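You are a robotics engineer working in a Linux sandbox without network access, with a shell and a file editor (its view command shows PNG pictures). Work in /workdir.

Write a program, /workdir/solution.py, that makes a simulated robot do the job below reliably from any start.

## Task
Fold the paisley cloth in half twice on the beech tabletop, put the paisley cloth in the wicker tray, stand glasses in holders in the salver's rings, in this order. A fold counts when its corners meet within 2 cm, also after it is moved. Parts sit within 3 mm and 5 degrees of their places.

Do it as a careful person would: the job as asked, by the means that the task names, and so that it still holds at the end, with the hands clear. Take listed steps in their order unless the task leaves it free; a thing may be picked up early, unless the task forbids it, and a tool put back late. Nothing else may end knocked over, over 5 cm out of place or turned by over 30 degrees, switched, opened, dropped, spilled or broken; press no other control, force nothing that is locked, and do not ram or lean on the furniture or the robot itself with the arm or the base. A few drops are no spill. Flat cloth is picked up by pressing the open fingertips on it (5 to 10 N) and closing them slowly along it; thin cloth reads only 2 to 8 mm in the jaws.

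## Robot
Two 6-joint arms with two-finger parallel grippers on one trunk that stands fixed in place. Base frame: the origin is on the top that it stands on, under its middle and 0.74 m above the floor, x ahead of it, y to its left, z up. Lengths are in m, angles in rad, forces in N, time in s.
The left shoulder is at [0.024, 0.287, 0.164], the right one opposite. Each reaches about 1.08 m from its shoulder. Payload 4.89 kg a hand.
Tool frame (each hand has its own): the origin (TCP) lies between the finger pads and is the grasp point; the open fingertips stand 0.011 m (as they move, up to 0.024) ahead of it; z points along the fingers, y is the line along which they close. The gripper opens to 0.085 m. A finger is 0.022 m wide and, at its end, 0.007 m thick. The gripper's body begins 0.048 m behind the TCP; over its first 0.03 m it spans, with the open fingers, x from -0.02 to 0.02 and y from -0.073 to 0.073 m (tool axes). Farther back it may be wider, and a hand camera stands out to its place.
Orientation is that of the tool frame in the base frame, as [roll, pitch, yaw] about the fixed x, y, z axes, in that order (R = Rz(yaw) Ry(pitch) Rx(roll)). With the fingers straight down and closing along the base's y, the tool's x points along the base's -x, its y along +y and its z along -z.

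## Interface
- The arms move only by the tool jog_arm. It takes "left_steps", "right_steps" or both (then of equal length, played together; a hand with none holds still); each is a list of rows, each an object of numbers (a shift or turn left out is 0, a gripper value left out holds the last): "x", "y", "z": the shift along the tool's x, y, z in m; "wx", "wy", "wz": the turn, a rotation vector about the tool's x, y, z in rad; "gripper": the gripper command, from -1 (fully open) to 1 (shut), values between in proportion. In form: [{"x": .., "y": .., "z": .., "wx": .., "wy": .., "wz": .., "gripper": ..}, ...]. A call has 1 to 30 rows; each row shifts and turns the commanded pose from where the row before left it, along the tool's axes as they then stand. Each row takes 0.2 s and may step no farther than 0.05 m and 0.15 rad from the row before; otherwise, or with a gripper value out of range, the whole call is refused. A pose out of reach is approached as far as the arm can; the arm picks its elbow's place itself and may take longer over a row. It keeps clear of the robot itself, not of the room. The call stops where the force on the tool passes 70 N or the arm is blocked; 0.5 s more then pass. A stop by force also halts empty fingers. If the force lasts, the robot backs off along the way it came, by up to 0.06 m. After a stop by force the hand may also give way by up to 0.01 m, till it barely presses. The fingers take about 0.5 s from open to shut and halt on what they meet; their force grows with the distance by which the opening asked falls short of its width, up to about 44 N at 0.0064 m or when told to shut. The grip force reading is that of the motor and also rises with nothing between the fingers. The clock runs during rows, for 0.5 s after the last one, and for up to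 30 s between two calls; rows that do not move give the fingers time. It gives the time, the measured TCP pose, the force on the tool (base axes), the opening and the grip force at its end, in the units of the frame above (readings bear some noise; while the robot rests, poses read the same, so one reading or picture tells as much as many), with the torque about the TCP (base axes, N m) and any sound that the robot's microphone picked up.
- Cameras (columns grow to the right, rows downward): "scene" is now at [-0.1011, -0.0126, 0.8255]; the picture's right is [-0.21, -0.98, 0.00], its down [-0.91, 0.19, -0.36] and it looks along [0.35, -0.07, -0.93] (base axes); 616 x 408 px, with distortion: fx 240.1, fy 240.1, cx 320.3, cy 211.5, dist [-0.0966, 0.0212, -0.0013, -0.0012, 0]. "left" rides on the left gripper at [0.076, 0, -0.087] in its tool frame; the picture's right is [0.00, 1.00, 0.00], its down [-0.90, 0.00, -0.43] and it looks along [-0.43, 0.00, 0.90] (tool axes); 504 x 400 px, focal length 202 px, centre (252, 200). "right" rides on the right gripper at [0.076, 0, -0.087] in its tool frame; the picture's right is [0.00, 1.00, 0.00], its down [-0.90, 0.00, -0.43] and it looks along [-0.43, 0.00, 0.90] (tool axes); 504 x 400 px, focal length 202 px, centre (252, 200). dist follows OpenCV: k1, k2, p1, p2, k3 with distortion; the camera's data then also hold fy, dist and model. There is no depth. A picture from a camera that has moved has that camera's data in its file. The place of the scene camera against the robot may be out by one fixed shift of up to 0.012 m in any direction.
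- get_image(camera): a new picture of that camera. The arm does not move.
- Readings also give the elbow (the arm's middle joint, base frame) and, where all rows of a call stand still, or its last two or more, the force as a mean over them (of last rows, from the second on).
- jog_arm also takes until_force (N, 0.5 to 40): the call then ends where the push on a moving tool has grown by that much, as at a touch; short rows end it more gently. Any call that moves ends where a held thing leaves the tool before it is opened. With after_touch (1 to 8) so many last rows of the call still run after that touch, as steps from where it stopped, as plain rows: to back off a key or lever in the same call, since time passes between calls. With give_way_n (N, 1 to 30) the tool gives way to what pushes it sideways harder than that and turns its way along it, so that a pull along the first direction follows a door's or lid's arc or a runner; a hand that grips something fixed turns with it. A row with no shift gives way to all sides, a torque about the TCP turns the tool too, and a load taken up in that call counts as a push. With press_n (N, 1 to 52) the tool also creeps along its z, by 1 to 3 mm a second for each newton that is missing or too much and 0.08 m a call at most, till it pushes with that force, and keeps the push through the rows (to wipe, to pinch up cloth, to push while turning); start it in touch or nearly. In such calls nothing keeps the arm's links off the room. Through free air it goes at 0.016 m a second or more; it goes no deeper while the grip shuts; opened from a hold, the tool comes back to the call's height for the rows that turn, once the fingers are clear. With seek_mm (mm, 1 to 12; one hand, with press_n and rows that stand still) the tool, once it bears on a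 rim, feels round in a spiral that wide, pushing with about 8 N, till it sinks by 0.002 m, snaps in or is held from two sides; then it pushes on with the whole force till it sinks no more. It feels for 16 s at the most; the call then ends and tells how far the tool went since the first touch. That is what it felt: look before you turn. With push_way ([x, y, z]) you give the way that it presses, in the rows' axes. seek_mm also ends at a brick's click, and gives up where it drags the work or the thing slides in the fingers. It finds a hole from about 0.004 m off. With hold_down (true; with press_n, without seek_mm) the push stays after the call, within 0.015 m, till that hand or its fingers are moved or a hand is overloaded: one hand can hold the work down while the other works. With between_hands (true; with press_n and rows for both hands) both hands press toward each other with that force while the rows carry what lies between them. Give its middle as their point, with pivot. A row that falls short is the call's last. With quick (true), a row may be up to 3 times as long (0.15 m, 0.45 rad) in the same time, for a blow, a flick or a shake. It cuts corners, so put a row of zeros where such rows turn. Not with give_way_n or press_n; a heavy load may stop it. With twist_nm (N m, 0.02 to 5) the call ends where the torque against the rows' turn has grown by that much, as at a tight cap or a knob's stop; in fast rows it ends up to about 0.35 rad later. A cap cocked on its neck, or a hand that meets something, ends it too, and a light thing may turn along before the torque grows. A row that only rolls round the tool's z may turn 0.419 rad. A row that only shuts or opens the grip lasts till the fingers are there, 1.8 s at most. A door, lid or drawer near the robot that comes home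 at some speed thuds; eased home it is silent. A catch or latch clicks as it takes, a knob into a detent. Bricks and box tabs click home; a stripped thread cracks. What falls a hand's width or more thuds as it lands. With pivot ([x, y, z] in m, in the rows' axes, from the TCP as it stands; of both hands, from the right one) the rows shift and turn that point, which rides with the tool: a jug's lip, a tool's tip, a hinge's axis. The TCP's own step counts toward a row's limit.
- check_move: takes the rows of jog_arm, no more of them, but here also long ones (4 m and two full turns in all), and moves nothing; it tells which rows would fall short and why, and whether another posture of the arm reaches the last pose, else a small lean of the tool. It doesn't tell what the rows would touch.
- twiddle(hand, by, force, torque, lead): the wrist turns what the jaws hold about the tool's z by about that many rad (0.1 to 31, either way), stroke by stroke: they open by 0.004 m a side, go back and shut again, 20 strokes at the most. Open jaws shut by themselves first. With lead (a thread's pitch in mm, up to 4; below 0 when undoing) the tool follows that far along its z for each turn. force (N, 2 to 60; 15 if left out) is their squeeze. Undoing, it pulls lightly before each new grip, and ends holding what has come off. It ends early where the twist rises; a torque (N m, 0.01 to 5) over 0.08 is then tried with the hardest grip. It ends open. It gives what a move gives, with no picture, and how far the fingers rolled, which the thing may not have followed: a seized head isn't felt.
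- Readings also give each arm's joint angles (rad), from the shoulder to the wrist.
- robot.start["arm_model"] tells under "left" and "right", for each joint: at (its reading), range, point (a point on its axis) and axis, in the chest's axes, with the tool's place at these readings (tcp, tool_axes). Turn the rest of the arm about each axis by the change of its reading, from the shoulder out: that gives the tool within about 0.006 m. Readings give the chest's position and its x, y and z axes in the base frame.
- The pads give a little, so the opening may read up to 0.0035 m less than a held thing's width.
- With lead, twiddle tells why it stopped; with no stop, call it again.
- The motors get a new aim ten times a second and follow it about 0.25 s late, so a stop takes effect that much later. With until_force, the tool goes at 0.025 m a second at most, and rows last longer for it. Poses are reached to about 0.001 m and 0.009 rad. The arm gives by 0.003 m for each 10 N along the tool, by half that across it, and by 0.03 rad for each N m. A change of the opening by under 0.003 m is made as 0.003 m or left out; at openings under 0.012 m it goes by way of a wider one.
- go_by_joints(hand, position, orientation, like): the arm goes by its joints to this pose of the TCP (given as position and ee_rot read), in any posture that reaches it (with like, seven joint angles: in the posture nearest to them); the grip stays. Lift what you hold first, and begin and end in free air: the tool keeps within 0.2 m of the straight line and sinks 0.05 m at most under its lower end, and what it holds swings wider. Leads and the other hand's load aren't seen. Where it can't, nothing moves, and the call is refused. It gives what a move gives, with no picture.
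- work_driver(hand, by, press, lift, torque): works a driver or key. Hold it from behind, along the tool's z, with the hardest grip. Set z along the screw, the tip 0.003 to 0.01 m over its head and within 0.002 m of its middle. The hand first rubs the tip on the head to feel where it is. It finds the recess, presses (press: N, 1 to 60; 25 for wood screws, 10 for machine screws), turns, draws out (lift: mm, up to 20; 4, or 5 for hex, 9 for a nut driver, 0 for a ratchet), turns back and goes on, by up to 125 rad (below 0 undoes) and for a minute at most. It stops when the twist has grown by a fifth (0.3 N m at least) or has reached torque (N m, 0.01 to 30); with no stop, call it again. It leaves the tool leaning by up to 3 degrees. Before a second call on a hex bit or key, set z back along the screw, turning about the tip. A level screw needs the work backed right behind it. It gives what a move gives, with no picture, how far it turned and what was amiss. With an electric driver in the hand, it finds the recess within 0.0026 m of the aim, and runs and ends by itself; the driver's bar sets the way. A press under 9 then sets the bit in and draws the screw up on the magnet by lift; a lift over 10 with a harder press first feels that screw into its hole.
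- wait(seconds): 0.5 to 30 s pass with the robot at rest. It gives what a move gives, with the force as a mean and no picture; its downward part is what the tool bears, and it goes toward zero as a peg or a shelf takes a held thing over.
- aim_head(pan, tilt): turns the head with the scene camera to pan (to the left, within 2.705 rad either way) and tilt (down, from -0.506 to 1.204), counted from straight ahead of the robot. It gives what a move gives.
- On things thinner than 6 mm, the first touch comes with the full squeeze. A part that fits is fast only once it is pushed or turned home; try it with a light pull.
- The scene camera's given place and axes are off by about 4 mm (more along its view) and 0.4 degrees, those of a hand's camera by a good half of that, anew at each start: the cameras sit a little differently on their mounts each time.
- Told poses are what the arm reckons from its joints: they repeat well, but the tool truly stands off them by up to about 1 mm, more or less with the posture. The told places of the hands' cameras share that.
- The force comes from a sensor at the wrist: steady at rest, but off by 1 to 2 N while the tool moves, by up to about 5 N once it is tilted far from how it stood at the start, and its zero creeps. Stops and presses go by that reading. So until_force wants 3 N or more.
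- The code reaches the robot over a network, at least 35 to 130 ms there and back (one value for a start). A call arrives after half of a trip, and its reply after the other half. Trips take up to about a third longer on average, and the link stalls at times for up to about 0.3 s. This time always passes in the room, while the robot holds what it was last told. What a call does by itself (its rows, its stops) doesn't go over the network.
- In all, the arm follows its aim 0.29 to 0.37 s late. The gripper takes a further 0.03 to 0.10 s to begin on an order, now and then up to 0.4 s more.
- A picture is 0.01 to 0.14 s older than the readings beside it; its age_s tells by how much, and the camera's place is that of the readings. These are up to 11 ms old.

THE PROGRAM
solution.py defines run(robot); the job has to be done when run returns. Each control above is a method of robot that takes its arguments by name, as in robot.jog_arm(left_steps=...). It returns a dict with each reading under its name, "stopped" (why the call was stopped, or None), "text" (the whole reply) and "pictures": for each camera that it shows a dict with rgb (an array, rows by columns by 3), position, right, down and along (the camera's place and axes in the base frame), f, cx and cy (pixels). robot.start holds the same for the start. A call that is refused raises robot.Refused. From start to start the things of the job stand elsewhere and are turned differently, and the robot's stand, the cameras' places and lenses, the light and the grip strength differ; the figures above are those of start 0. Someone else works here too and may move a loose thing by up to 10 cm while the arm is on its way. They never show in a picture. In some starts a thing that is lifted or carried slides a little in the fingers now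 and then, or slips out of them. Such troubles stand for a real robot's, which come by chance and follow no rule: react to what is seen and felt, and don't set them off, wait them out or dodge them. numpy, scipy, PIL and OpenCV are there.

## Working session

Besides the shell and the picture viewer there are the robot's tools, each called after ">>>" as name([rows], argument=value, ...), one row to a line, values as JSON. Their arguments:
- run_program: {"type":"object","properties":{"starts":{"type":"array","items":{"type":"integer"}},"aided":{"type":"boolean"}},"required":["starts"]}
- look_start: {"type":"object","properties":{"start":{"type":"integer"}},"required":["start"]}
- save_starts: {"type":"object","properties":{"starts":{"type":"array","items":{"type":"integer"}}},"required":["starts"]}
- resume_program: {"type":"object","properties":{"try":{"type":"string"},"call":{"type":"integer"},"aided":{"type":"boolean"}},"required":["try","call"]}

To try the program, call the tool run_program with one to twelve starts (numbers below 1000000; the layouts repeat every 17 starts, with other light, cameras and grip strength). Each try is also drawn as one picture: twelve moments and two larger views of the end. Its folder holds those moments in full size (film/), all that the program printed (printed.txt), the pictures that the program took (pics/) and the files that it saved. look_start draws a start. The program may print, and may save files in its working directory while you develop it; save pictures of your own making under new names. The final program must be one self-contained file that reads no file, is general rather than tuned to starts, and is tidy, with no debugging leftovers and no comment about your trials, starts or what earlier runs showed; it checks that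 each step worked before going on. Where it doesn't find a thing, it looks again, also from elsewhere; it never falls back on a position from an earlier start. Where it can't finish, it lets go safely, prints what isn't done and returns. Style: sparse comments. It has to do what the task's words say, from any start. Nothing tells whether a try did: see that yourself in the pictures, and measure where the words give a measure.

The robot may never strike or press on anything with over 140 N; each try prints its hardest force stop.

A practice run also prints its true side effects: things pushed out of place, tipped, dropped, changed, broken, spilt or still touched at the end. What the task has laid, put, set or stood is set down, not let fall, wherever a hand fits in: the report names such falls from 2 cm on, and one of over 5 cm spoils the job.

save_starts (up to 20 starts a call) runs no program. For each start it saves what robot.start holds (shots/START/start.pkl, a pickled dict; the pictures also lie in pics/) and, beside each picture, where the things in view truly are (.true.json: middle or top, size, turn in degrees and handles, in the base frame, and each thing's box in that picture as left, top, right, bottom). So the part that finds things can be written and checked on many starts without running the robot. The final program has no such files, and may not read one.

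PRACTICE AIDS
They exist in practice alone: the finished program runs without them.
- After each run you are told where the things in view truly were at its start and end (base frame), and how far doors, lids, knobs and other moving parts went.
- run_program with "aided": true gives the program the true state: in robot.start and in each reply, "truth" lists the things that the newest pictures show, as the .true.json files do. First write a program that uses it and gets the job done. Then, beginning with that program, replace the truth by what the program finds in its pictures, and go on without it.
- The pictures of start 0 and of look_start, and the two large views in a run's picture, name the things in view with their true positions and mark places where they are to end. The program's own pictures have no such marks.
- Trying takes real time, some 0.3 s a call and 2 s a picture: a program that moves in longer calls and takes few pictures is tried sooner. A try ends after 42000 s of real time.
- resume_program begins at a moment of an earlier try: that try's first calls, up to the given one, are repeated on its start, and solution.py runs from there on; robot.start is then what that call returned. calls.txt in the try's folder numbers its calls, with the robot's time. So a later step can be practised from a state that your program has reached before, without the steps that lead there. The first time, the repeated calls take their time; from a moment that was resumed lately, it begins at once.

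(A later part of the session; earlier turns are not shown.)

View /workdir/dev/m.png

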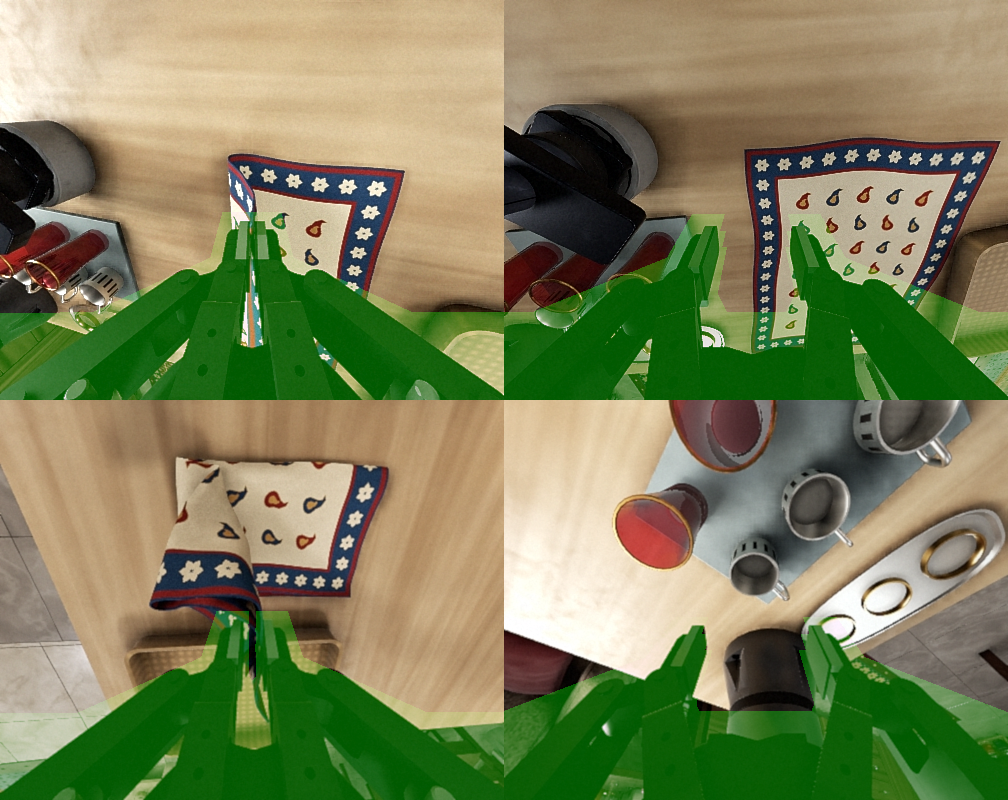

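```bash
cd /workdir; wc -l dev/p*.py; cat dev/p0_head.py; cat dev/p2_rig.py
```

```text
  116 dev/p0_head.py
  427 dev/p1_see.py
  204 dev/p2_rig.py
  285 dev/p3_cloth.py
  355 dev/p4_glass.py
   34 dev/p5_run.py
 1421 total
"""Fold the cloth twice, lay it in the tray, then stand the glasses in holders in the salver's rings."""
import re
from dataclasses import dataclass, replace
from functools import cached_property

import cv2
import numpy as np
from scipy.spatial.transform import Rotation

X, Y, Z = np.eye(3)
SIDE = {'left': 1, 'right': -1}

CLOTH = (0.30, 0.40)
BORDER = 0.038
TRAY = (0.222, 0.272, 0.035)
RINGS, RING_PITCH = 3, 0.075
RING_FLOOR, RING_WALL = 0.004, 0.007
HOLDER_FLOOR = 0.008
RIM = 0.0226
HEIGHT = {'holder': 0.041, 'glass': 0.077}
PROFILE = {'holder': [0.0226] * 6, 'glass': [0.0228, 0.0211, 0.0197, 0.0189, 0.0188, 0.0188]}
HANDLE = np.array([(26, -3), (30, -2), (34, -1), (38, -2), (42, -3), (45, -7), (46, -12), (45, -17), (42, -22),
                   (38, -26), (33, -28)]) / 1000

WIDE_OPEN = 0.085
CAMERA = np.array([0.076, 0, -0.087])
WRIST_OFFSET = 0.134
TRAVEL_HEIGHT = 0.15
WORK_MIDDLE = np.array([0.4, 0, 0])
PARK_BEARING = {'left': np.radians(110), 'right': np.radians(-143)}

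CLOTH_HELD = 0.0013
PRESS, DRAG_PRESS, PIN_PRESS = 7, 5, 4
PINCH_OPEN, PINCH_DEPTH, PINCH_SIDE = 0.046, 0.015, 0.02
LAND_SHORT = {'left': 0.021, 'right': 0.025, 'clamp': 0.003}
PINCH_TILT, CLAMP_TILT, STOW_TILT = np.radians([-15, 70, 70])
OVERHANG = 0.022
STOW_INSET, STOW_LEAN = 0.055, 25
FOLD_GOOD = 0.011
GRASP_OPEN = 0.064
CUP_SEEN, CUP_SURE = 0.5, 0.72
LEAN_GAIN = {'holder': 0.17, 'glass': 0.32}


class Trouble(Exception):
    """A step did not work."""


# ---------------------------------------------------------------- geometry

def unit(v):
    v = np.asarray(v, float)
    return v / np.maximum(np.linalg.norm(v, axis=-1, keepdims=True), 1e-12)


def flat(p):
    return np.asarray(p, float) * [1, 1, 0]


def apart(p, q):
    return np.linalg.norm(flat(np.subtract(p, q)), axis=-1)


def heading(v):
    return np.arctan2(v[1], v[0])


def wrap(angle):
    return (angle + np.pi) % (2 * np.pi) - np.pi


def toward(angle):
    return np.stack([np.cos(angle), np.sin(angle), np.zeros_like(angle)], -1)


def turn(axis, angle):
    return Rotation.from_rotvec(unit(axis) * angle).as_matrix()


def swing(a, b):
    """The shortest rotation that takes direction a to direction b."""
    return Rotation.align_vectors([b], [a])[0].as_matrix()


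def down(yaw, lean=0.0):
    """Fingers down with the camera toward yaw; the wrist leans that way by lean."""
    x = toward(yaw)
    return np.column_stack([x, np.cross(x, Z), -Z]) @ turn(Y, -lean)


def grid(*ranges):
    return np.stack(np.meshgrid(*ranges, indexing='ij'), -1).reshape(-1, len(ranges))


def span(middle, reach, step):
    return middle + np.arange(-reach, reach + step / 2, step)


def ground(middle, reach, step, z=0.0):
    """A square of points at one height, laid out as a plan with x along its rows."""
    x, y = np.meshgrid(span(middle[0], reach, step), span(middle[1], reach, step))
    return np.dstack([x, y, np.full_like(x, z)])


def extreme(points, direction):
    along = points @ unit(direction)
    return points[along > along.max() - 0.0015].mean(0)


def chain(points):
    return np.stack([points[..., :-1, :], points[..., 1:, :]], -2)


def circle(radius, count):
    return radius * toward(np.linspace(0, 2 * np.pi, count + 1))



# ---------------------------------------------------------------- motion

@dataclass
class Pose:
    tcp: np.ndarray
    axes: np.ndarray
    opening: float = None

    @property
    def tip(self):
        return self.tcp + fingertip(0) * self.axes[:, 2]

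    def moved(self, by, opening=None):
        return Pose(self.tcp + by, self.axes, opening)


def by_tip(tip, axes, opening=None):
    return Pose(tip - fingertip(0) * axes[:, 2], axes, opening)


def by_finger(tip, axes, opening, other):
    """The pose that has one fingertip at tip and the second finger toward other."""
    across = axes[:, 1] * np.sign(axes[:, 1] @ other)
    return Pose(tip + opening / 2 * across - fingertip(opening) * axes[:, 2], axes, opening)


def jaws(opening):
    return {'gripper': float(np.clip(1 - 2 * opening / WIDE_OPEN, -1, 1))}


class Rig:
    """The robot, moved by poses in the base frame."""

    def __init__(self, robot):
        self.robot, self.state = robot, robot.start
        self.base = {hand: flat(robot.start['arm_model'][hand]['point'][0]) for hand in SIDE}
        self.shift = {hand: np.zeros(3) for hand in SIDE}
        self.shut = dict.fromkeys(SIDE, False)

    def pose(self, hand):
        axes = Rotation.from_euler('xyz', self.state[f'{hand}_ee_rot']).as_matrix()
        return Pose(np.array(self.state[f'{hand}_position']), axes)

    def opening(self, hand):
        return self.state[f'{hand}_grip_width']

    def look(self, camera, masked=True):
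        picture = self.robot.get_image(camera=camera)['pictures'][camera]
        if camera not in SIDE:
            return View(picture)
        pose = self.pose(camera)
        return View(picture, self.shift[camera], (pose.tcp, pose.axes, self.opening(camera)) if masked else None)

    def rows(self, ways, step, angle):
        """Rows through the way points, and for each row the way point that it leads to."""
        here, rows, leads = [self.pose(hand) for hand in ways], {hand: [] for hand in ways}, []
        for index, goals in enumerate(zip(*ways.values())):
            legs = [(goal.tcp - pose.tcp, Rotation.from_matrix(pose.axes.T @ goal.axes).as_rotvec())
                    for pose, goal in zip(here, goals)]
            count = 1 + int(max(max(np.linalg.norm(run) / step, np.linalg.norm(spin) / angle) for run, spin in legs))
            for steps, pose, goal, (run, spin) in zip(rows.values(), here, goals, legs):
                for k in range(count):
                    row = np.r_[run @ pose.axes @ Rotation.from_rotvec(spin * k / count).as_matrix(), spin] / count
                    steps.append(dict(zip(('x', 'y', 'z', 'wx', 'wy', 'wz'), row.tolist())))
                    steps[-1].update({} if goal.opening is None else jaws(goal.opening))
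            here, leads = goals, leads + [index] * count
        return rows, leads

    def play(self, rows, **options):
        """Runs rows; gives the reason of a stop and the row in which it came."""
        for first in range(0, len(next(iter(rows.values()))), 30):
            part = {hand: steps[first:first + 30] for hand, steps in rows.items()}
            self.state = self.robot.jog_arm(**{f'{hand}_steps': steps for hand, steps in part.items()}, **options)
            stop = self.state['stopped']
            row = re.search(r'row (\d+)', stop or '')
            done = int(row[1]) if row else 30
            for hand, steps in part.items():
                self.shut[hand] = [self.shut[hand], *(step['gripper'] == 1 for step in steps[:done] if 'gripper' in step)][-1]
            if stop:
                return stop, first + done - 1
        return None, None

    def follow(self, ways, step=0.045, **options):
        """Goes through way points; tells whether a touch that was asked for ended the move."""
        for _ in range(4):
            rows, leads = self.rows(ways, step, 0.14)
            stop, row = self.play(rows, **options)
            if not stop or 'left the tool' not in stop or any(self.shut[hand] for hand in ways):
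                break
            ways = {hand: way[leads[min(row, len(leads) - 1)]:] for hand, way in ways.items()}
        if stop and 'until_force' in options and 'as much as was asked' in stop:
            return True
        if stop:
            raise Trouble(f'a move was stopped: {stop}')
        if 'press_n' not in options and max(np.linalg.norm(self.pose(hand).tcp - way[-1].tcp) for hand, way in ways.items()) > 0.008:
            raise Trouble('an arm fell short of its goal')
        return False

    def move(self, hand, *poses, **options):
        return self.follow({hand: poses}, **options)

    def grip(self, hands, openings, **options):
        stop, _ = self.play({hand: [jaws(opening) for opening in openings] for hand in hands}, **options)
        if stop and 'left the tool' not in stop:
            raise Trouble(f'the fingers were stopped: {stop}')

    def reaches(self, ways):
        rows = {f'{hand}_steps': steps for hand, steps in self.rows(ways, 0.3, 1.0)[0].items()}
        try:
            return 'every row is in reach' in self.robot.check_move(**rows)['text']
        except self.robot.Refused:
            return False

    def arm_heading(self, hand, bearing, radius):
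        return bearing + SIDE[hand] * np.arcsin(min(WRIST_OFFSET / radius, 1))

    def route(self, hand, goal, height=TRAVEL_HEIGHT, start=None, count=None):
        """Way points up, round the arm's base and down, with the wrist's roll kept inside its range."""
        def polar(pose):
            arm, tilt = flat(pose.tcp) - self.base[hand], Rotation.from_matrix(swing(-Z, pose.axes[:, 2]))
            bearing, radius = heading(arm), np.linalg.norm(arm)
            roll = heading(tilt.inv().apply(pose.axes[:, 0])) - self.arm_heading(hand, bearing, radius)
            return np.r_[bearing, radius, max(pose.tcp[2], height), roll % (2 * np.pi), tilt.as_rotvec()]

        def pose_at(bearing, radius, z, roll, *tilt):
            axes = Rotation.from_rotvec(tilt).as_matrix() @ down(roll + self.arm_heading(hand, bearing, radius))
            return Pose(self.base[hand] + radius * toward(bearing) + z * Z, axes)
        a, b = polar(start or self.pose(hand)), polar(goal)
        count = count or 1 + int(max(abs(b[0] - a[0]) / 0.4, abs(b[3] - a[3]) / 0.95))
        way = [pose_at(*point) for point in np.linspace(a, b, count + 1)]
        way[-1].opening = goal.opening
        return way + [goal]

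    def travel(self, goals):
        self.follow({hand: self.route(hand, goal, count=6 if len(goals) > 1 else None) for hand, goal in goals.items()})

    def park(self, *hands):
        places = {hand: self.base[hand] + 0.36 * toward(PARK_BEARING[hand]) + 0.3 * Z for hand in hands}
        self.travel({hand: Pose(places[hand], down(PARK_BEARING[hand] + np.pi), WIDE_OPEN) for hand in hands})

    def look_down(self, hand, point, height, yaw, back=0.0):
        """A picture from above a point, with the camera toward yaw and set back that way, as nearly as the arm can."""
        point, choices = flat(point), grid([0, 0.4, -0.4, 0.9, -0.9, 1.6, -1.6, np.pi], [0, 0.06], [0, 0.22, 0.45])
        for swerve, rise, lean in sorted(choices, key=lambda choice: abs(choice) @ [1, 15, 3]):
            spin, axes = turn(np.cross(point - self.base[hand], Z), lean), down(yaw + swerve)
            goal = Pose(point + spin @ ((height + rise) * Z - axes @ (CAMERA - back * X)), spin @ axes, WIDE_OPEN)
            way = self.route(hand, goal)
            if goal.tcp[2] > 0.11 and self.reaches({hand: way}):
                self.move(hand, *way, goal)
                return self.look(hand)
        raise Trouble(f'the {hand} hand cannot get a view of the place')

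    def calibrate(self, hand, middle):
        """Learns how the hand's camera sits from three views of the flat cloth."""
        bearing = heading(middle - self.base[hand])
        for _ in range(3):
            self.shift[hand] = np.zeros(3)
            views = [self.look_down(hand, middle + aside * toward(bearing + roll + np.pi / 2), 0.26, bearing + roll)
                     for roll, aside in ((np.pi, 0.1), (np.pi / 2, 0), (-np.pi / 2, 0))]
            shift, agreement = camera_shift(views, middle)
            if agreement > 0.95:
                self.shift[hand] = shift
                return

    def let_go(self, hand):
        """Lowers what the hand holds until it rests, frees it and rises."""
        width = self.opening(hand)
        if self.shut[hand] and width > CLOTH_HELD:
            pose = self.pose(hand)
            self.move(hand, pose.moved(min(0.016 - pose.tip[2], 0) * Z), until_force=4)
        pose = self.pose(hand)
        self.move(hand, pose.moved(0, width + 0.016), pose, pose.moved(max(TRAVEL_HEIGHT - pose.tcp[2], 0) * Z), step=0.03)


def overviews(rig, hand):
    """Ever more laborious ways to see the table."""
    yield [rig.look('scene')]
    for spot in (WORK_MIDDLE + 0.2 * toward(angle) for angle in np.radians([0, -100, 100])):
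        try:
            yield [rig.look_down(hand, spot, 0.5, yaw) for yaw in (np.pi, np.pi / 2)]
        except Trouble:
            continue


def locate(rig, hand, thing, guess=None, avoid=()):
    """The pose of the cloth, tray or salver, confirmed from near by."""
    def guesses():
        if guess is not None:
            yield guess
        for views in overviews(rig, hand):
            poses = search(views, thing.outline, WORK_MIDDLE, 0.55, 8)
            yield from [pose for pose in poses if all(apart(pose[:3], other[:3]) > 0.2 for other in avoid)][:2]
    for rough in guesses():
        yaws = heading(rough[:3] - rig.base[hand]) + np.radians([200, 130])
        try:
            views = [rig.look_down(hand, rough[:3], thing.height, yaw, 0.17 * thing.height) for yaw in yaws]
        except Trouble:
            continue
        pose = thing.near(views, rough)
        if pose is not None:
            return pose
    raise Trouble(f'the {thing.name} was not found')
```

```bash
cd /workdir; cat dev/p3_cloth.py; cat dev/p5_run.py; cat dev/x1.py; cat dev/wrap.py; cat dev/build.sh
```

```text
# ---------------------------------------------------------------- the cloth

@dataclass
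class Table:
    """The table's edge on the right hand's side: u runs along it away from the robot, v into the table."""
    u: np.ndarray
    v: np.ndarray
    edge: float

    def point(self, along, overhang):
        return along * self.u + (self.edge - overhang) * self.v


def level_axes(pose, ahead, turns=4):
    """Of the axes of a level thing, the one nearest to ahead, and the one to its left."""
    u = extreme(toward(pose[3] + np.arange(turns) * 2 * np.pi / turns), ahead)
    return u, np.cross(Z, u)


def find_table(rig, cloth):
    u, v = level_axes(cloth, cloth[:3], 2)
    for reach in (0.0, 0.06, -0.06):
        start = cloth[:3] - CLOTH[1] / 2 * v + reach * u
        views = [rig.look_down('right', start + inside * v, 0.24, heading(v)) for inside in (0.04, -0.03)]
        point, outward, contrast = table_edge(views, start, -v)
        if contrast > 0.2:
            return Table(np.cross(Z, outward), -outward, -point @ outward)
    raise Trouble("the table's edge was not found")


def top_corner(field, u, outward):
    """The corner of the top layer."""
    return extreme(field, u + outward) + BORDER * (u + outward)


def outer_corner(border, u, outward):
    """The corner of the smallest box round all layers."""
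    near = border[apart(border, extreme(border, u + outward)) < 0.075]
    return (near @ u).max() * u + (near @ outward).max() * outward


def skew(border, u, outward):
    """How much the outward side of the cloth gains along u."""
    stations = (border @ u).max() - np.arange(0.02, 0.14, 0.01)
    slices = [border[abs(border @ u - station) < 0.006] for station in stations]
    side = np.array([extreme(points, outward) for points in slices if len(points)])
    return np.arctan(np.polyfit(side @ u, side @ outward, 1)[0]) if len(side) > 5 else 0.0


def press(rig, grips):
    """Sets open fingertips on the cloth; gives the height at which each hand's came to rest."""
    poses = {hand: Pose(spot + 0.014 * Z - fingertip(opening) * axes[:, 2], axes, opening)
             for hand, (spot, axes, opening) in grips.items()}
    rig.travel({hand: pose.moved(0.05 * Z, pose.opening) for hand, pose in poses.items()})
    rig.follow({hand: [pose] for hand, pose in poses.items()})
    rig.follow({hand: [rig.pose(hand)] * 9 for hand in poses}, press_n=PRESS)
    return {hand: rig.pose(hand).tcp[2] - fingertip(pose.opening) for hand, pose in poses.items()}


def lift_off(rig, hands):
    rig.follow({hand: [rig.pose(hand).moved(0.07 * Z)] for hand in hands})


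def holds_cloth(rig, hand):
    return rig.shut[hand] and CLOTH_HELD < rig.opening(hand) < 0.014


def pinch(rig, hands):
    """Closes pressed fingers slowly; those that catch nothing open and rise."""
    rig.grip(hands, [*np.linspace(PINCH_OPEN - 0.005, 0, 9), 0], press_n=PRESS)
    missed = [hand for hand in hands if not holds_cloth(rig, hand)]
    if missed:
        rig.follow({hand: [rig.pose(hand).moved(0.005 * Z, 0.02), rig.pose(hand).moved(0.05 * Z)] for hand in missed})
    return missed


def drag(rig, grips, pivot, goal, angle):
    """Slides and turns the cloth under pressed fingertips, so that pivot comes to goal."""
    press(rig, grips)
    ways = {}
    for hand, (spot, axes, _) in grips.items():
        end, start = goal + turn(Z, angle) @ (spot - pivot), rig.pose(hand).tcp
        ways[hand] = [Pose(start + flat(end - start) * s, turn(Z, angle * s) @ axes) for s in (0.5, 1)]
    rig.follow(ways, step=0.015, press_n=DRAG_PRESS)
    lift_off(rig, grips)


def arc(start, end, axes, hinge, angle, parts):
    """Poses that carry a gripped edge over a fold."""
    rise = 0.41 * apart(start, end) * Z
    return [by_tip(start + (end - start) * s + rise * np.sin(np.pi * s), turn(hinge, angle * s) @ axes) for s in parts]


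def pinch_near_corners(rig, cloth):
    """Pinches up both near corners; gives the cloth's axes and how far each corner stands out of its pinch."""
    u, v = level_axes(cloth, cloth[:3], 2)
    corners = {hand: cloth[:3] - CLOTH[0] / 2 * u + side * CLOTH[1] / 2 * v for hand, side in SIDE.items()}
    free, flaps = list(SIDE), {}
    for _ in range(8):
        axes = {hand: turn(v, -0.04) @ down(heading(SIDE[hand] * v)) for hand in free}
        rig.travel({hand: Pose(corners[hand] - SIDE[hand] * 0.04 * v + 0.15 * Z, axes[hand], PINCH_OPEN) for hand in free})
        grips, strayed = {}, 0
        for hand in free:
            outward = SIDE[hand] * v
            border, _ = cloth_print(rig.look(hand), corners[hand], 0.16)
            corner = extreme(border, outward - u)
            strayed, corners[hand] = max(strayed, apart(corner, corners[hand])), corner
            edge = extreme(border[abs((corner - border) @ outward - PINCH_SIDE) < 0.011], -u)
            flaps[hand] = (edge - corner) @ u + PINCH_DEPTH
            grips[hand] = (corner + flaps[hand] * u - PINCH_SIDE * outward, axes[hand], PINCH_OPEN)
        if strayed > 0.025:
            v = unit(corners['left'] - corners['right'])
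            u = np.cross(v, Z)
        elif max(press(rig, grips).values()) > 0.004 and len(free) == 2:
            lift_off(rig, free)
            drag(rig, {hand: (spot + 0.2 * u - SIDE[hand] * 0.03 * v, down(heading(SIDE[hand] * v)), 0.07)
                       for hand, (spot, _, _) in grips.items()}, cloth[:3], cloth[:3] + 0.028 * u, 0)
            corners = {hand: corner + 0.028 * u for hand, corner in corners.items()}
        else:
            free = pinch(rig, free)
        if not free:
            return u, v, flaps
    raise Trouble('the corners of the cloth could not be pinched up')


def unroll(rig, hands, ahead):
    """The rear finger pins the cloth while the other opens, so that the pinched pleat falls flat."""
    rig.follow({hand: [by_tip(flat(rig.pose(hand).tip) + 0.007 * Z, rig.pose(hand).axes)] for hand in hands})
    rig.follow({hand: [rig.pose(hand)] * 4 for hand in hands}, press_n=PIN_PRESS)
    poses = {hand: rig.pose(hand) for hand in hands}
    rig.follow({hand: [by_finger(pose.tip, pose.axes, opening, ahead) for opening in np.linspace(0.006, 0.048, 8)]
                for hand, pose in poses.items()}, press_n=PIN_PRESS)
    lift_off(rig, hands)


def nudge(rig, hand, corner, u, outward, by):
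    """Pinches up the top layer near its corner, shifts it and spreads it flat again."""
    press(rig, {hand: (corner - 0.037 * u - 0.025 * outward, down(heading(outward)), PINCH_OPEN)})
    if not pinch(rig, [hand]):
        held = rig.pose(hand)
        rig.move(hand, held.moved(0.015 * Z), held.moved(0.02 * Z + by - 0.012 * u), held.moved(0.004 * Z + by), step=0.015)
        rig.grip([hand], [0, 0, 0, *np.linspace(0.006, PINCH_OPEN, 9), PINCH_OPEN], press_n=PIN_PRESS)
        lift_off(rig, [hand])


def first_fold(rig, cloth):
    """Lays the near edge on the far edge; gives the top corners, the corners below them and the right end's outline."""
    u, v, flaps = pinch_near_corners(rig, cloth)
    held = {hand: rig.pose(hand) for hand in SIDE}
    far = {hand: flat(held[hand].tip) + (CLOTH[0] - 0.035) * u + side * PINCH_SIDE * v for hand, side in SIDE.items()}

    def carry(parts):
        ends = {hand: far[hand] - (flaps[hand] + LAND_SHORT[hand]) * u - side * PINCH_SIDE * v for hand, side in SIDE.items()}
        taut = max(apart(*ends.values()) - apart(*(pose.tip for pose in held.values())), 0)
        rig.follow({hand: arc(flat(held[hand].tip) + 0.002 * Z, ends[hand] + 0.012 * Z - side * taut / 2 * v, held[hand].axes,
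                              v, PINCH_TILT, parts) for hand, side in SIDE.items()})
    carry(np.r_[1:11, 10] / 16)
    for hand, side in SIDE.items():
        far[hand] = extreme(cloth_print(rig.look(hand), far[hand], 0.1)[0], u + side * v)
    carry(np.r_[11:17] / 16)
    unroll(rig, SIDE, u)
    for mends_left in range(3, -1, -1):
        prints = {hand: cloth_print(rig.look_down(hand, far[hand] - 0.03 * u, 0.22, heading(side * v)), far[hand], 0.17)
                  for hand, side in SIDE.items()}
        tops = {hand: top_corner(prints[hand][1], u, side * v) for hand, side in SIDE.items()}
        worst = max(SIDE, key=lambda hand: apart(tops[hand], far[hand]))
        if apart(tops[worst], far[worst]) < FOLD_GOOD or not mends_left:
            break
        nudge(rig, worst, tops[worst], u, SIDE[worst] * v, far[worst] - tops[worst])
    return tops, far, prints['right'][0]


def clamp_axes(table, tilt):
    return turn(table.u, tilt) @ down(heading(-table.u))


def under_edge(table, along, opening, gap=0.002):
    """The hand from beyond the table, its jaws astride the top and the lower fingertip near the table's side."""
    return by_finger(table.point(along, gap) + (0.002 - 0.48 * opening) * Z, clamp_axes(table, CLAMP_TILT), opening, Z)


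def clamp_way(rig, table, along):
    pose = under_edge(table, along, 0.07)
    return rig.route('right', pose.moved(0.08 * Z - 0.1 * table.v, 0.07)) + [pose.moved(-0.08 * table.v), pose]


def clamp_place(rig, table, farthest):
    """How far along the edge the cloth's far side may lie for the right hand to get at it."""
    for along in farthest - np.arange(0, 0.2, 0.015):
        if rig.reaches({'right': clamp_way(rig, table, along - 0.025)}):
            return along
    raise Trouble("the right hand cannot work at the table's edge")


def clamp(rig, table, along, tilt):
    """Takes all layers by their faces where they stand over the table's edge, bent up to that tilt."""
    rig.move('right', *clamp_way(rig, table, along))
    shut = by_tip(table.point(along, 0) + 0.003 * Z, clamp_axes(table, tilt))
    closing = [under_edge(table, along, opening, 0.004) for opening in np.linspace(0.06, 0.02, 5)]
    rig.move('right', *closing, shut.moved(0), shut.moved(0, 0), shut, shut)
    if holds_cloth(rig, 'right'):
        return shut
    rig.move('right', *closing[::-1], closing[0].moved(-0.08 * table.v))
    return None


def clamp_overhang(rig, table, corner, inset, tilt):
    """Sees that the right far corner overhangs as it should and clamps near it; gives the hand's pose and the top corner."""
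    u, v = table.u, table.v
    for slack in (0.004, 0.005, 0.007, 0.007, 0.01, 0.01):
        view = rig.look_down('right', corner - 0.04 * u, 0.23, heading(-u), 0.03)
        border, field = cloth_print(view, corner - 0.05 * u, 0.17)
        corner, askew = outer_corner(border, u, -v), skew(border, u, -v)
        goal = table.point(clamp_place(rig, table, corner @ u), OVERHANG)
        if apart(corner, goal) > slack:
            grip = (corner - 0.075 * u + 0.08 * v, down(heading(-v)), 0.06)
            drag(rig, {'right': grip}, corner, goal, askew * (abs(askew) > 0.06))
            corner = goal
            continue
        pose = clamp(rig, table, corner @ u - inset, tilt)
        if pose:
            return pose, top_corner(field, u, -v)
    raise Trouble("the cloth could not be clamped at the table's edge")


def second_fold(rig, table, tops, bottoms, border):
    """Slides the strip's right end over the edge, clamps it and lays it on the left end; gives the packet's open corner."""
    u, v = table.u, table.v
    length = unit(tops['left'] - tops['right'])
    across, angle = np.cross(length, Z), wrap(heading(v) - heading(length))
    gaps = {hand: turn(Z, angle) @ (tops[hand] - bottoms[hand]) for hand in SIDE}
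    corner = outer_corner(border, across, -length)
    goal = table.point(clamp_place(rig, table, corner @ u - 0.05), OVERHANG)
    drag(rig, {hand: (tops[hand] - 0.075 * across - side * 0.085 * length, down(heading(side * length)), 0.07)
               for hand, side in SIDE.items()}, corner, goal, angle)
    rig.park('left')
    pose, corner = clamp_overhang(rig, table, goal, 0.047, CLAMP_TILT)
    reach = flat(pose.tip) - (corner - gaps['right'] / 2)
    target = corner + CLOTH[1] * v

    def carry(parts):
        end = target + (reach @ u) * u - (reach @ v + LAND_SHORT['clamp']) * v + 0.017 * Z
        rig.move('right', *arc(pose.tip, end, pose.axes, u, -CLAMP_TILT - np.radians(28), parts))
    carry(np.r_[1:13, 12] / 18)
    target = top_corner(cloth_print(rig.look('right'), target - 0.02 * (u + v), 0.1)[1], u, v) - gaps['left'] / 2
    carry(np.r_[13:19] / 18)
    pose = rig.pose('right')
    rig.move('right', pose.moved(0, 0.016), pose.moved(0.035 * v + 0.005 * Z), pose.moved(0.05 * v + 0.06 * Z), step=0.02)
    view = rig.look_down('right', target - 0.04 * u, 0.23, heading(-u), 0.03)
    border, field = cloth_print(view, target - 0.06 * (u + v), 0.17)
    top_corner(field, u, v)
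    return outer_corner(border, u, v)


def stow(rig, table, corner, tray):
    """Turns the packet's open side over the edge, clamps it there and lays it in the tray from the far side."""
    u, v = table.u, table.v
    goal = table.point(corner @ u, OVERHANG - 0.012)
    drag(rig, {'right': (corner - 0.07 * u - 0.1 * v, down(heading(-v)), 0.05)}, corner, goal, -np.pi / 2)
    pose, corner = clamp_overhang(rig, table, goal, STOW_INSET, STOW_TILT)
    a, b = level_axes(tray, u)
    end = tray[:3] - (CLOTH[1] / 4 - STOW_INSET - 0.01) * b - 0.035 * a

    def over(ahead, height, lean):
        return by_tip(end + ahead * a + height * Z, turn(b, -np.radians(lean)) @ down(heading(b)))
    rig.move('right', by_tip(pose.tip + 0.06 * Z, clamp_axes(table, np.radians(50))),
             by_tip(pose.tip + 0.22 * Z + 0.08 * v, clamp_axes(table, np.radians(42))), over(-0.05, 0.235, 45), step=0.03)
    THE_TRAY.near([rig.look('right')], tray)
    rig.move('right', over(0.06, 0.22, 50), over(0.12, 0.19, 50), step=0.03)
    rig.move('right', over(0.12, 0.135, 50), over(0.056, 0.089, 38), over(0, 0.018, STOW_LEAN), step=0.02)
    pose = rig.pose('right')
    rig.move('right', pose.moved(0, 0.022), pose.moved(0.006 * Z - 0.025 * a), pose.moved(0.05 * Z - 0.04 * a),
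             pose.moved(0.1 * Z - 0.04 * a), step=0.02)
    border, field = cloth_print(rig.look_down('right', tray[:3] - 0.03 * a, 0.27, heading(b), 0.03), tray[:3], 0.17)
    if (abs((border - tray[:3]) @ np.c_[a, b]) > np.array(TRAY[:2]) / 2).any():
        raise Trouble('the cloth does not lie inside the tray')


def fold_and_stow(rig, cloth, tray):
    rig.calibrate('right', cloth[:3])
    table = find_table(rig, cloth)
    corner = second_fold(rig, table, *first_fold(rig, cloth))
    stow(rig, table, corner, tray)


# ---------------------------------------------------------------- the job

def do_job(rig, steps):
    rig.park('left', 'right')
    cloth = locate(rig, 'left', THE_CLOTH)
    rig.calibrate('left', cloth[:3])
    tray = locate(rig, 'left', THE_TRAY, avoid=[cloth])
    salver = locate(rig, 'left', THE_SALVER, avoid=[cloth, tray])
    bench = survey(rig, salver, salver[:3] + 0.12 * unit(flat(-salver[:3])))
    bench = clear_cloth(rig, bench, cloth)
    rig.park('left')
    fold_and_stow(rig, cloth, tray)
    steps.pop(0)
    rig.park('right')
    bench = survey(rig, bench.salver, work_middle(bench))
    persist(rig, bench, lambda bench, failures: next_move(rig, bench, failures), 24)
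    steps.pop(0)
    rig.park('left')


def run(robot):
    rig = Rig(robot)
    steps = ['folding the cloth and laying it in the tray', 'standing the glasses in the rings']
    try:
        do_job(rig, steps)
    except Trouble as trouble:
        print(f'Stopped: {trouble}. Not done: {"; ".join(steps) or "nothing"}.')
        for hand in SIDE:
            try:
                rig.let_go(hand)
            except Trouble:
                rig.grip([hand], [rig.opening(hand) + 0.016] * 3)

_key = {0:0.5408,1:0.5545,2:0.6435,3:0.6349,4:0.5612,5:0.5485,6:0.5448,7:0.558,8:0.537,9:0.555,10:0.5659,11:0.543,12:0.6051,13:0.5303,14:0.6206,15:0.5313,16:0.5606}
def which(rig): return min(_key, key=lambda k: abs(_key[k] - rig.robot.start['left_position'][0]))
_job, _fs = do_job, fold_and_stow
REL = {'A': (25, .025, [(15, 4), (15, 50)]), 'B': (25, .025, [(30, 3), (55, 5), (55, 50)]), 'C': (25, .036, [(20, 3), (45, 4), (45, 50)]),
       'D': (45, .02, [(25, 4), (50, 10), (60, 50)]), 'E': (10, .04, [(25, 0), (55, 2), (55, 50)])}
VAR = {1: ('A', 70, .055, 25), 3: ('B', 45, .055, 35), 5: ('A', 45, .04, 35), 6: ('C', 70, .04, 35), 7: ('D', 45, .055, 35), 9: ('E', 45, .04, 35),
       13: ('B', 35, .04, 30), 14: ('C', 35, .055, 30), 15: ('D', 45, .07, 35), 16: ('E', 45, .03, 35)}
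def unroll(rig, hands, ahead):
    poses = {hand: rig.pose(hand) for hand in hands}
    _, w, way = REL[VAR[which(rig)][0]]
    rig.follow({hand: [pose.moved(0, w)] for hand, pose in poses.items()})
    for a, z in way:
        rig.follow({hand: [pose.moved((a * ahead + z * Z) / 1000)] for hand, pose in poses.items()}, step=0.02)
def do_job(rig, steps):
    global PINCH_TILT, STOW_TILT, STOW_INSET, STOW_LEAN, fold_and_stow
    k = which(rig)
    if k not in VAR:
        fold_and_stow = lambda *a: None
        return _job(rig, steps)
    r, t, STOW_INSET, STOW_LEAN = VAR[k]
    PINCH_TILT, STOW_TILT = np.radians([REL[r][0], t])
    rig.park('left', 'right')
    cloth = locate(rig, 'left', THE_CLOTH)
    rig.calibrate('left', cloth[:3])
    tray = locate(rig, 'left', THE_TRAY, avoid=[cloth])
    rig.park('left')
    _fs(rig, cloth, tray)


# ================================================================ dev logging
import pickle, sys, time, traceback
np.set_printoptions(suppress=True, precision=4, linewidth=200)
LOG = []
def _stack():
    f, out = sys._getframe(2), []
    while f and f.f_code.co_name != 'run':
        out.append(f'{f.f_code.co_name}:{f.f_lineno}'); f = f.f_back
    return out
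class Spy:
    def __init__(s, robot): s._r, s.n, s.checks = robot, 0, 0
    def __getattr__(s, k):
        a = getattr(s._r, k)
        if k in ('start', 'Refused'): return a
        def call(**kw):
            r = a(**kw); s.n += 1
            if k == 'check_move': s.checks += 1; LOG.append(dict(n=s.n, k=k, stack=_stack(), text=r['text'][:300])); return r
            LOG.append(dict(n=s.n, k=k, stack=_stack(), kw={a: b for a, b in kw.items() if 'steps' not in a}, shift=dict(RIG[0].shift),
                            **{a: b for a, b in r.items() if a not in ('pictures', 'text')}, text=r['text'] if r.get('stopped') else ''))
            return r
        return call
RIG = []
def _trace(name):
    f = globals()[name]
    def g(*a, **k):
        t = time.process_time()
        try: r = f(*a, **k)
        except Trouble as e: LOG.append(dict(k='trouble', name=name, text=str(e))); raise
        o = r
        if name == 'survey': o = (r.salver, [dict(vars(c), views=None) for c in r.cups])
        elif name == 'plan_grasp': o = r and [vars(p) for p in r]
        elif name == 'clamp_overhang': o = (vars(r[0]), r[1])
        elif name == 'free_seats': o = [vars(p) for p in r]
        elif hasattr(r, '__dataclass_fields__'): o = dict(vars(r), views=None)
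        LOG.append(dict(k='ret', name=name, out=o, cpu=time.process_time()-t, stack=_stack()))
        return r
    globals()[name] = g
for _n in ('locate camera_shift table_edge find_table top_corner outer_corner skew press pinch_near_corners first_fold clamp_overhang clamp_place second_fold stow '
           'survey plan_grasp look_again salver_stands check_seat fit_held lower_into transfer free_seats').split(): _trace(_n)
_init = Rig.__init__
def _init2(s, robot): _init(s, robot); RIG.append(s)
Rig.__init__ = _init2
_run = run
def run(robot):
    spy = Spy(robot)
    try: _run(spy)
    except Exception: print(traceback.format_exc()[-900:])
    finally: pickle.dump(LOG, open('log.pkl', 'wb'))
    print('calls', spy.n, 'checks', spy.checks, 't', RIG[0].state['time'])
#!/bin/bash
# build.sh [final | extra files]
cd /workdir; cat dev/p0_head.py dev/p1_see.py dev/p2_rig.py dev/p3_cloth.py dev/p4_glass.py dev/p5_run.py > dev/full.py
if [ "$1" = final ]; then cp dev/full.py solution.py; else cat dev/full.py "$@" dev/wrap.py > solution.py; fi
python3 -c "import solution" && python3 -m pyflakes dev/full.py 2>/dev/null; wc -l solution.py
```

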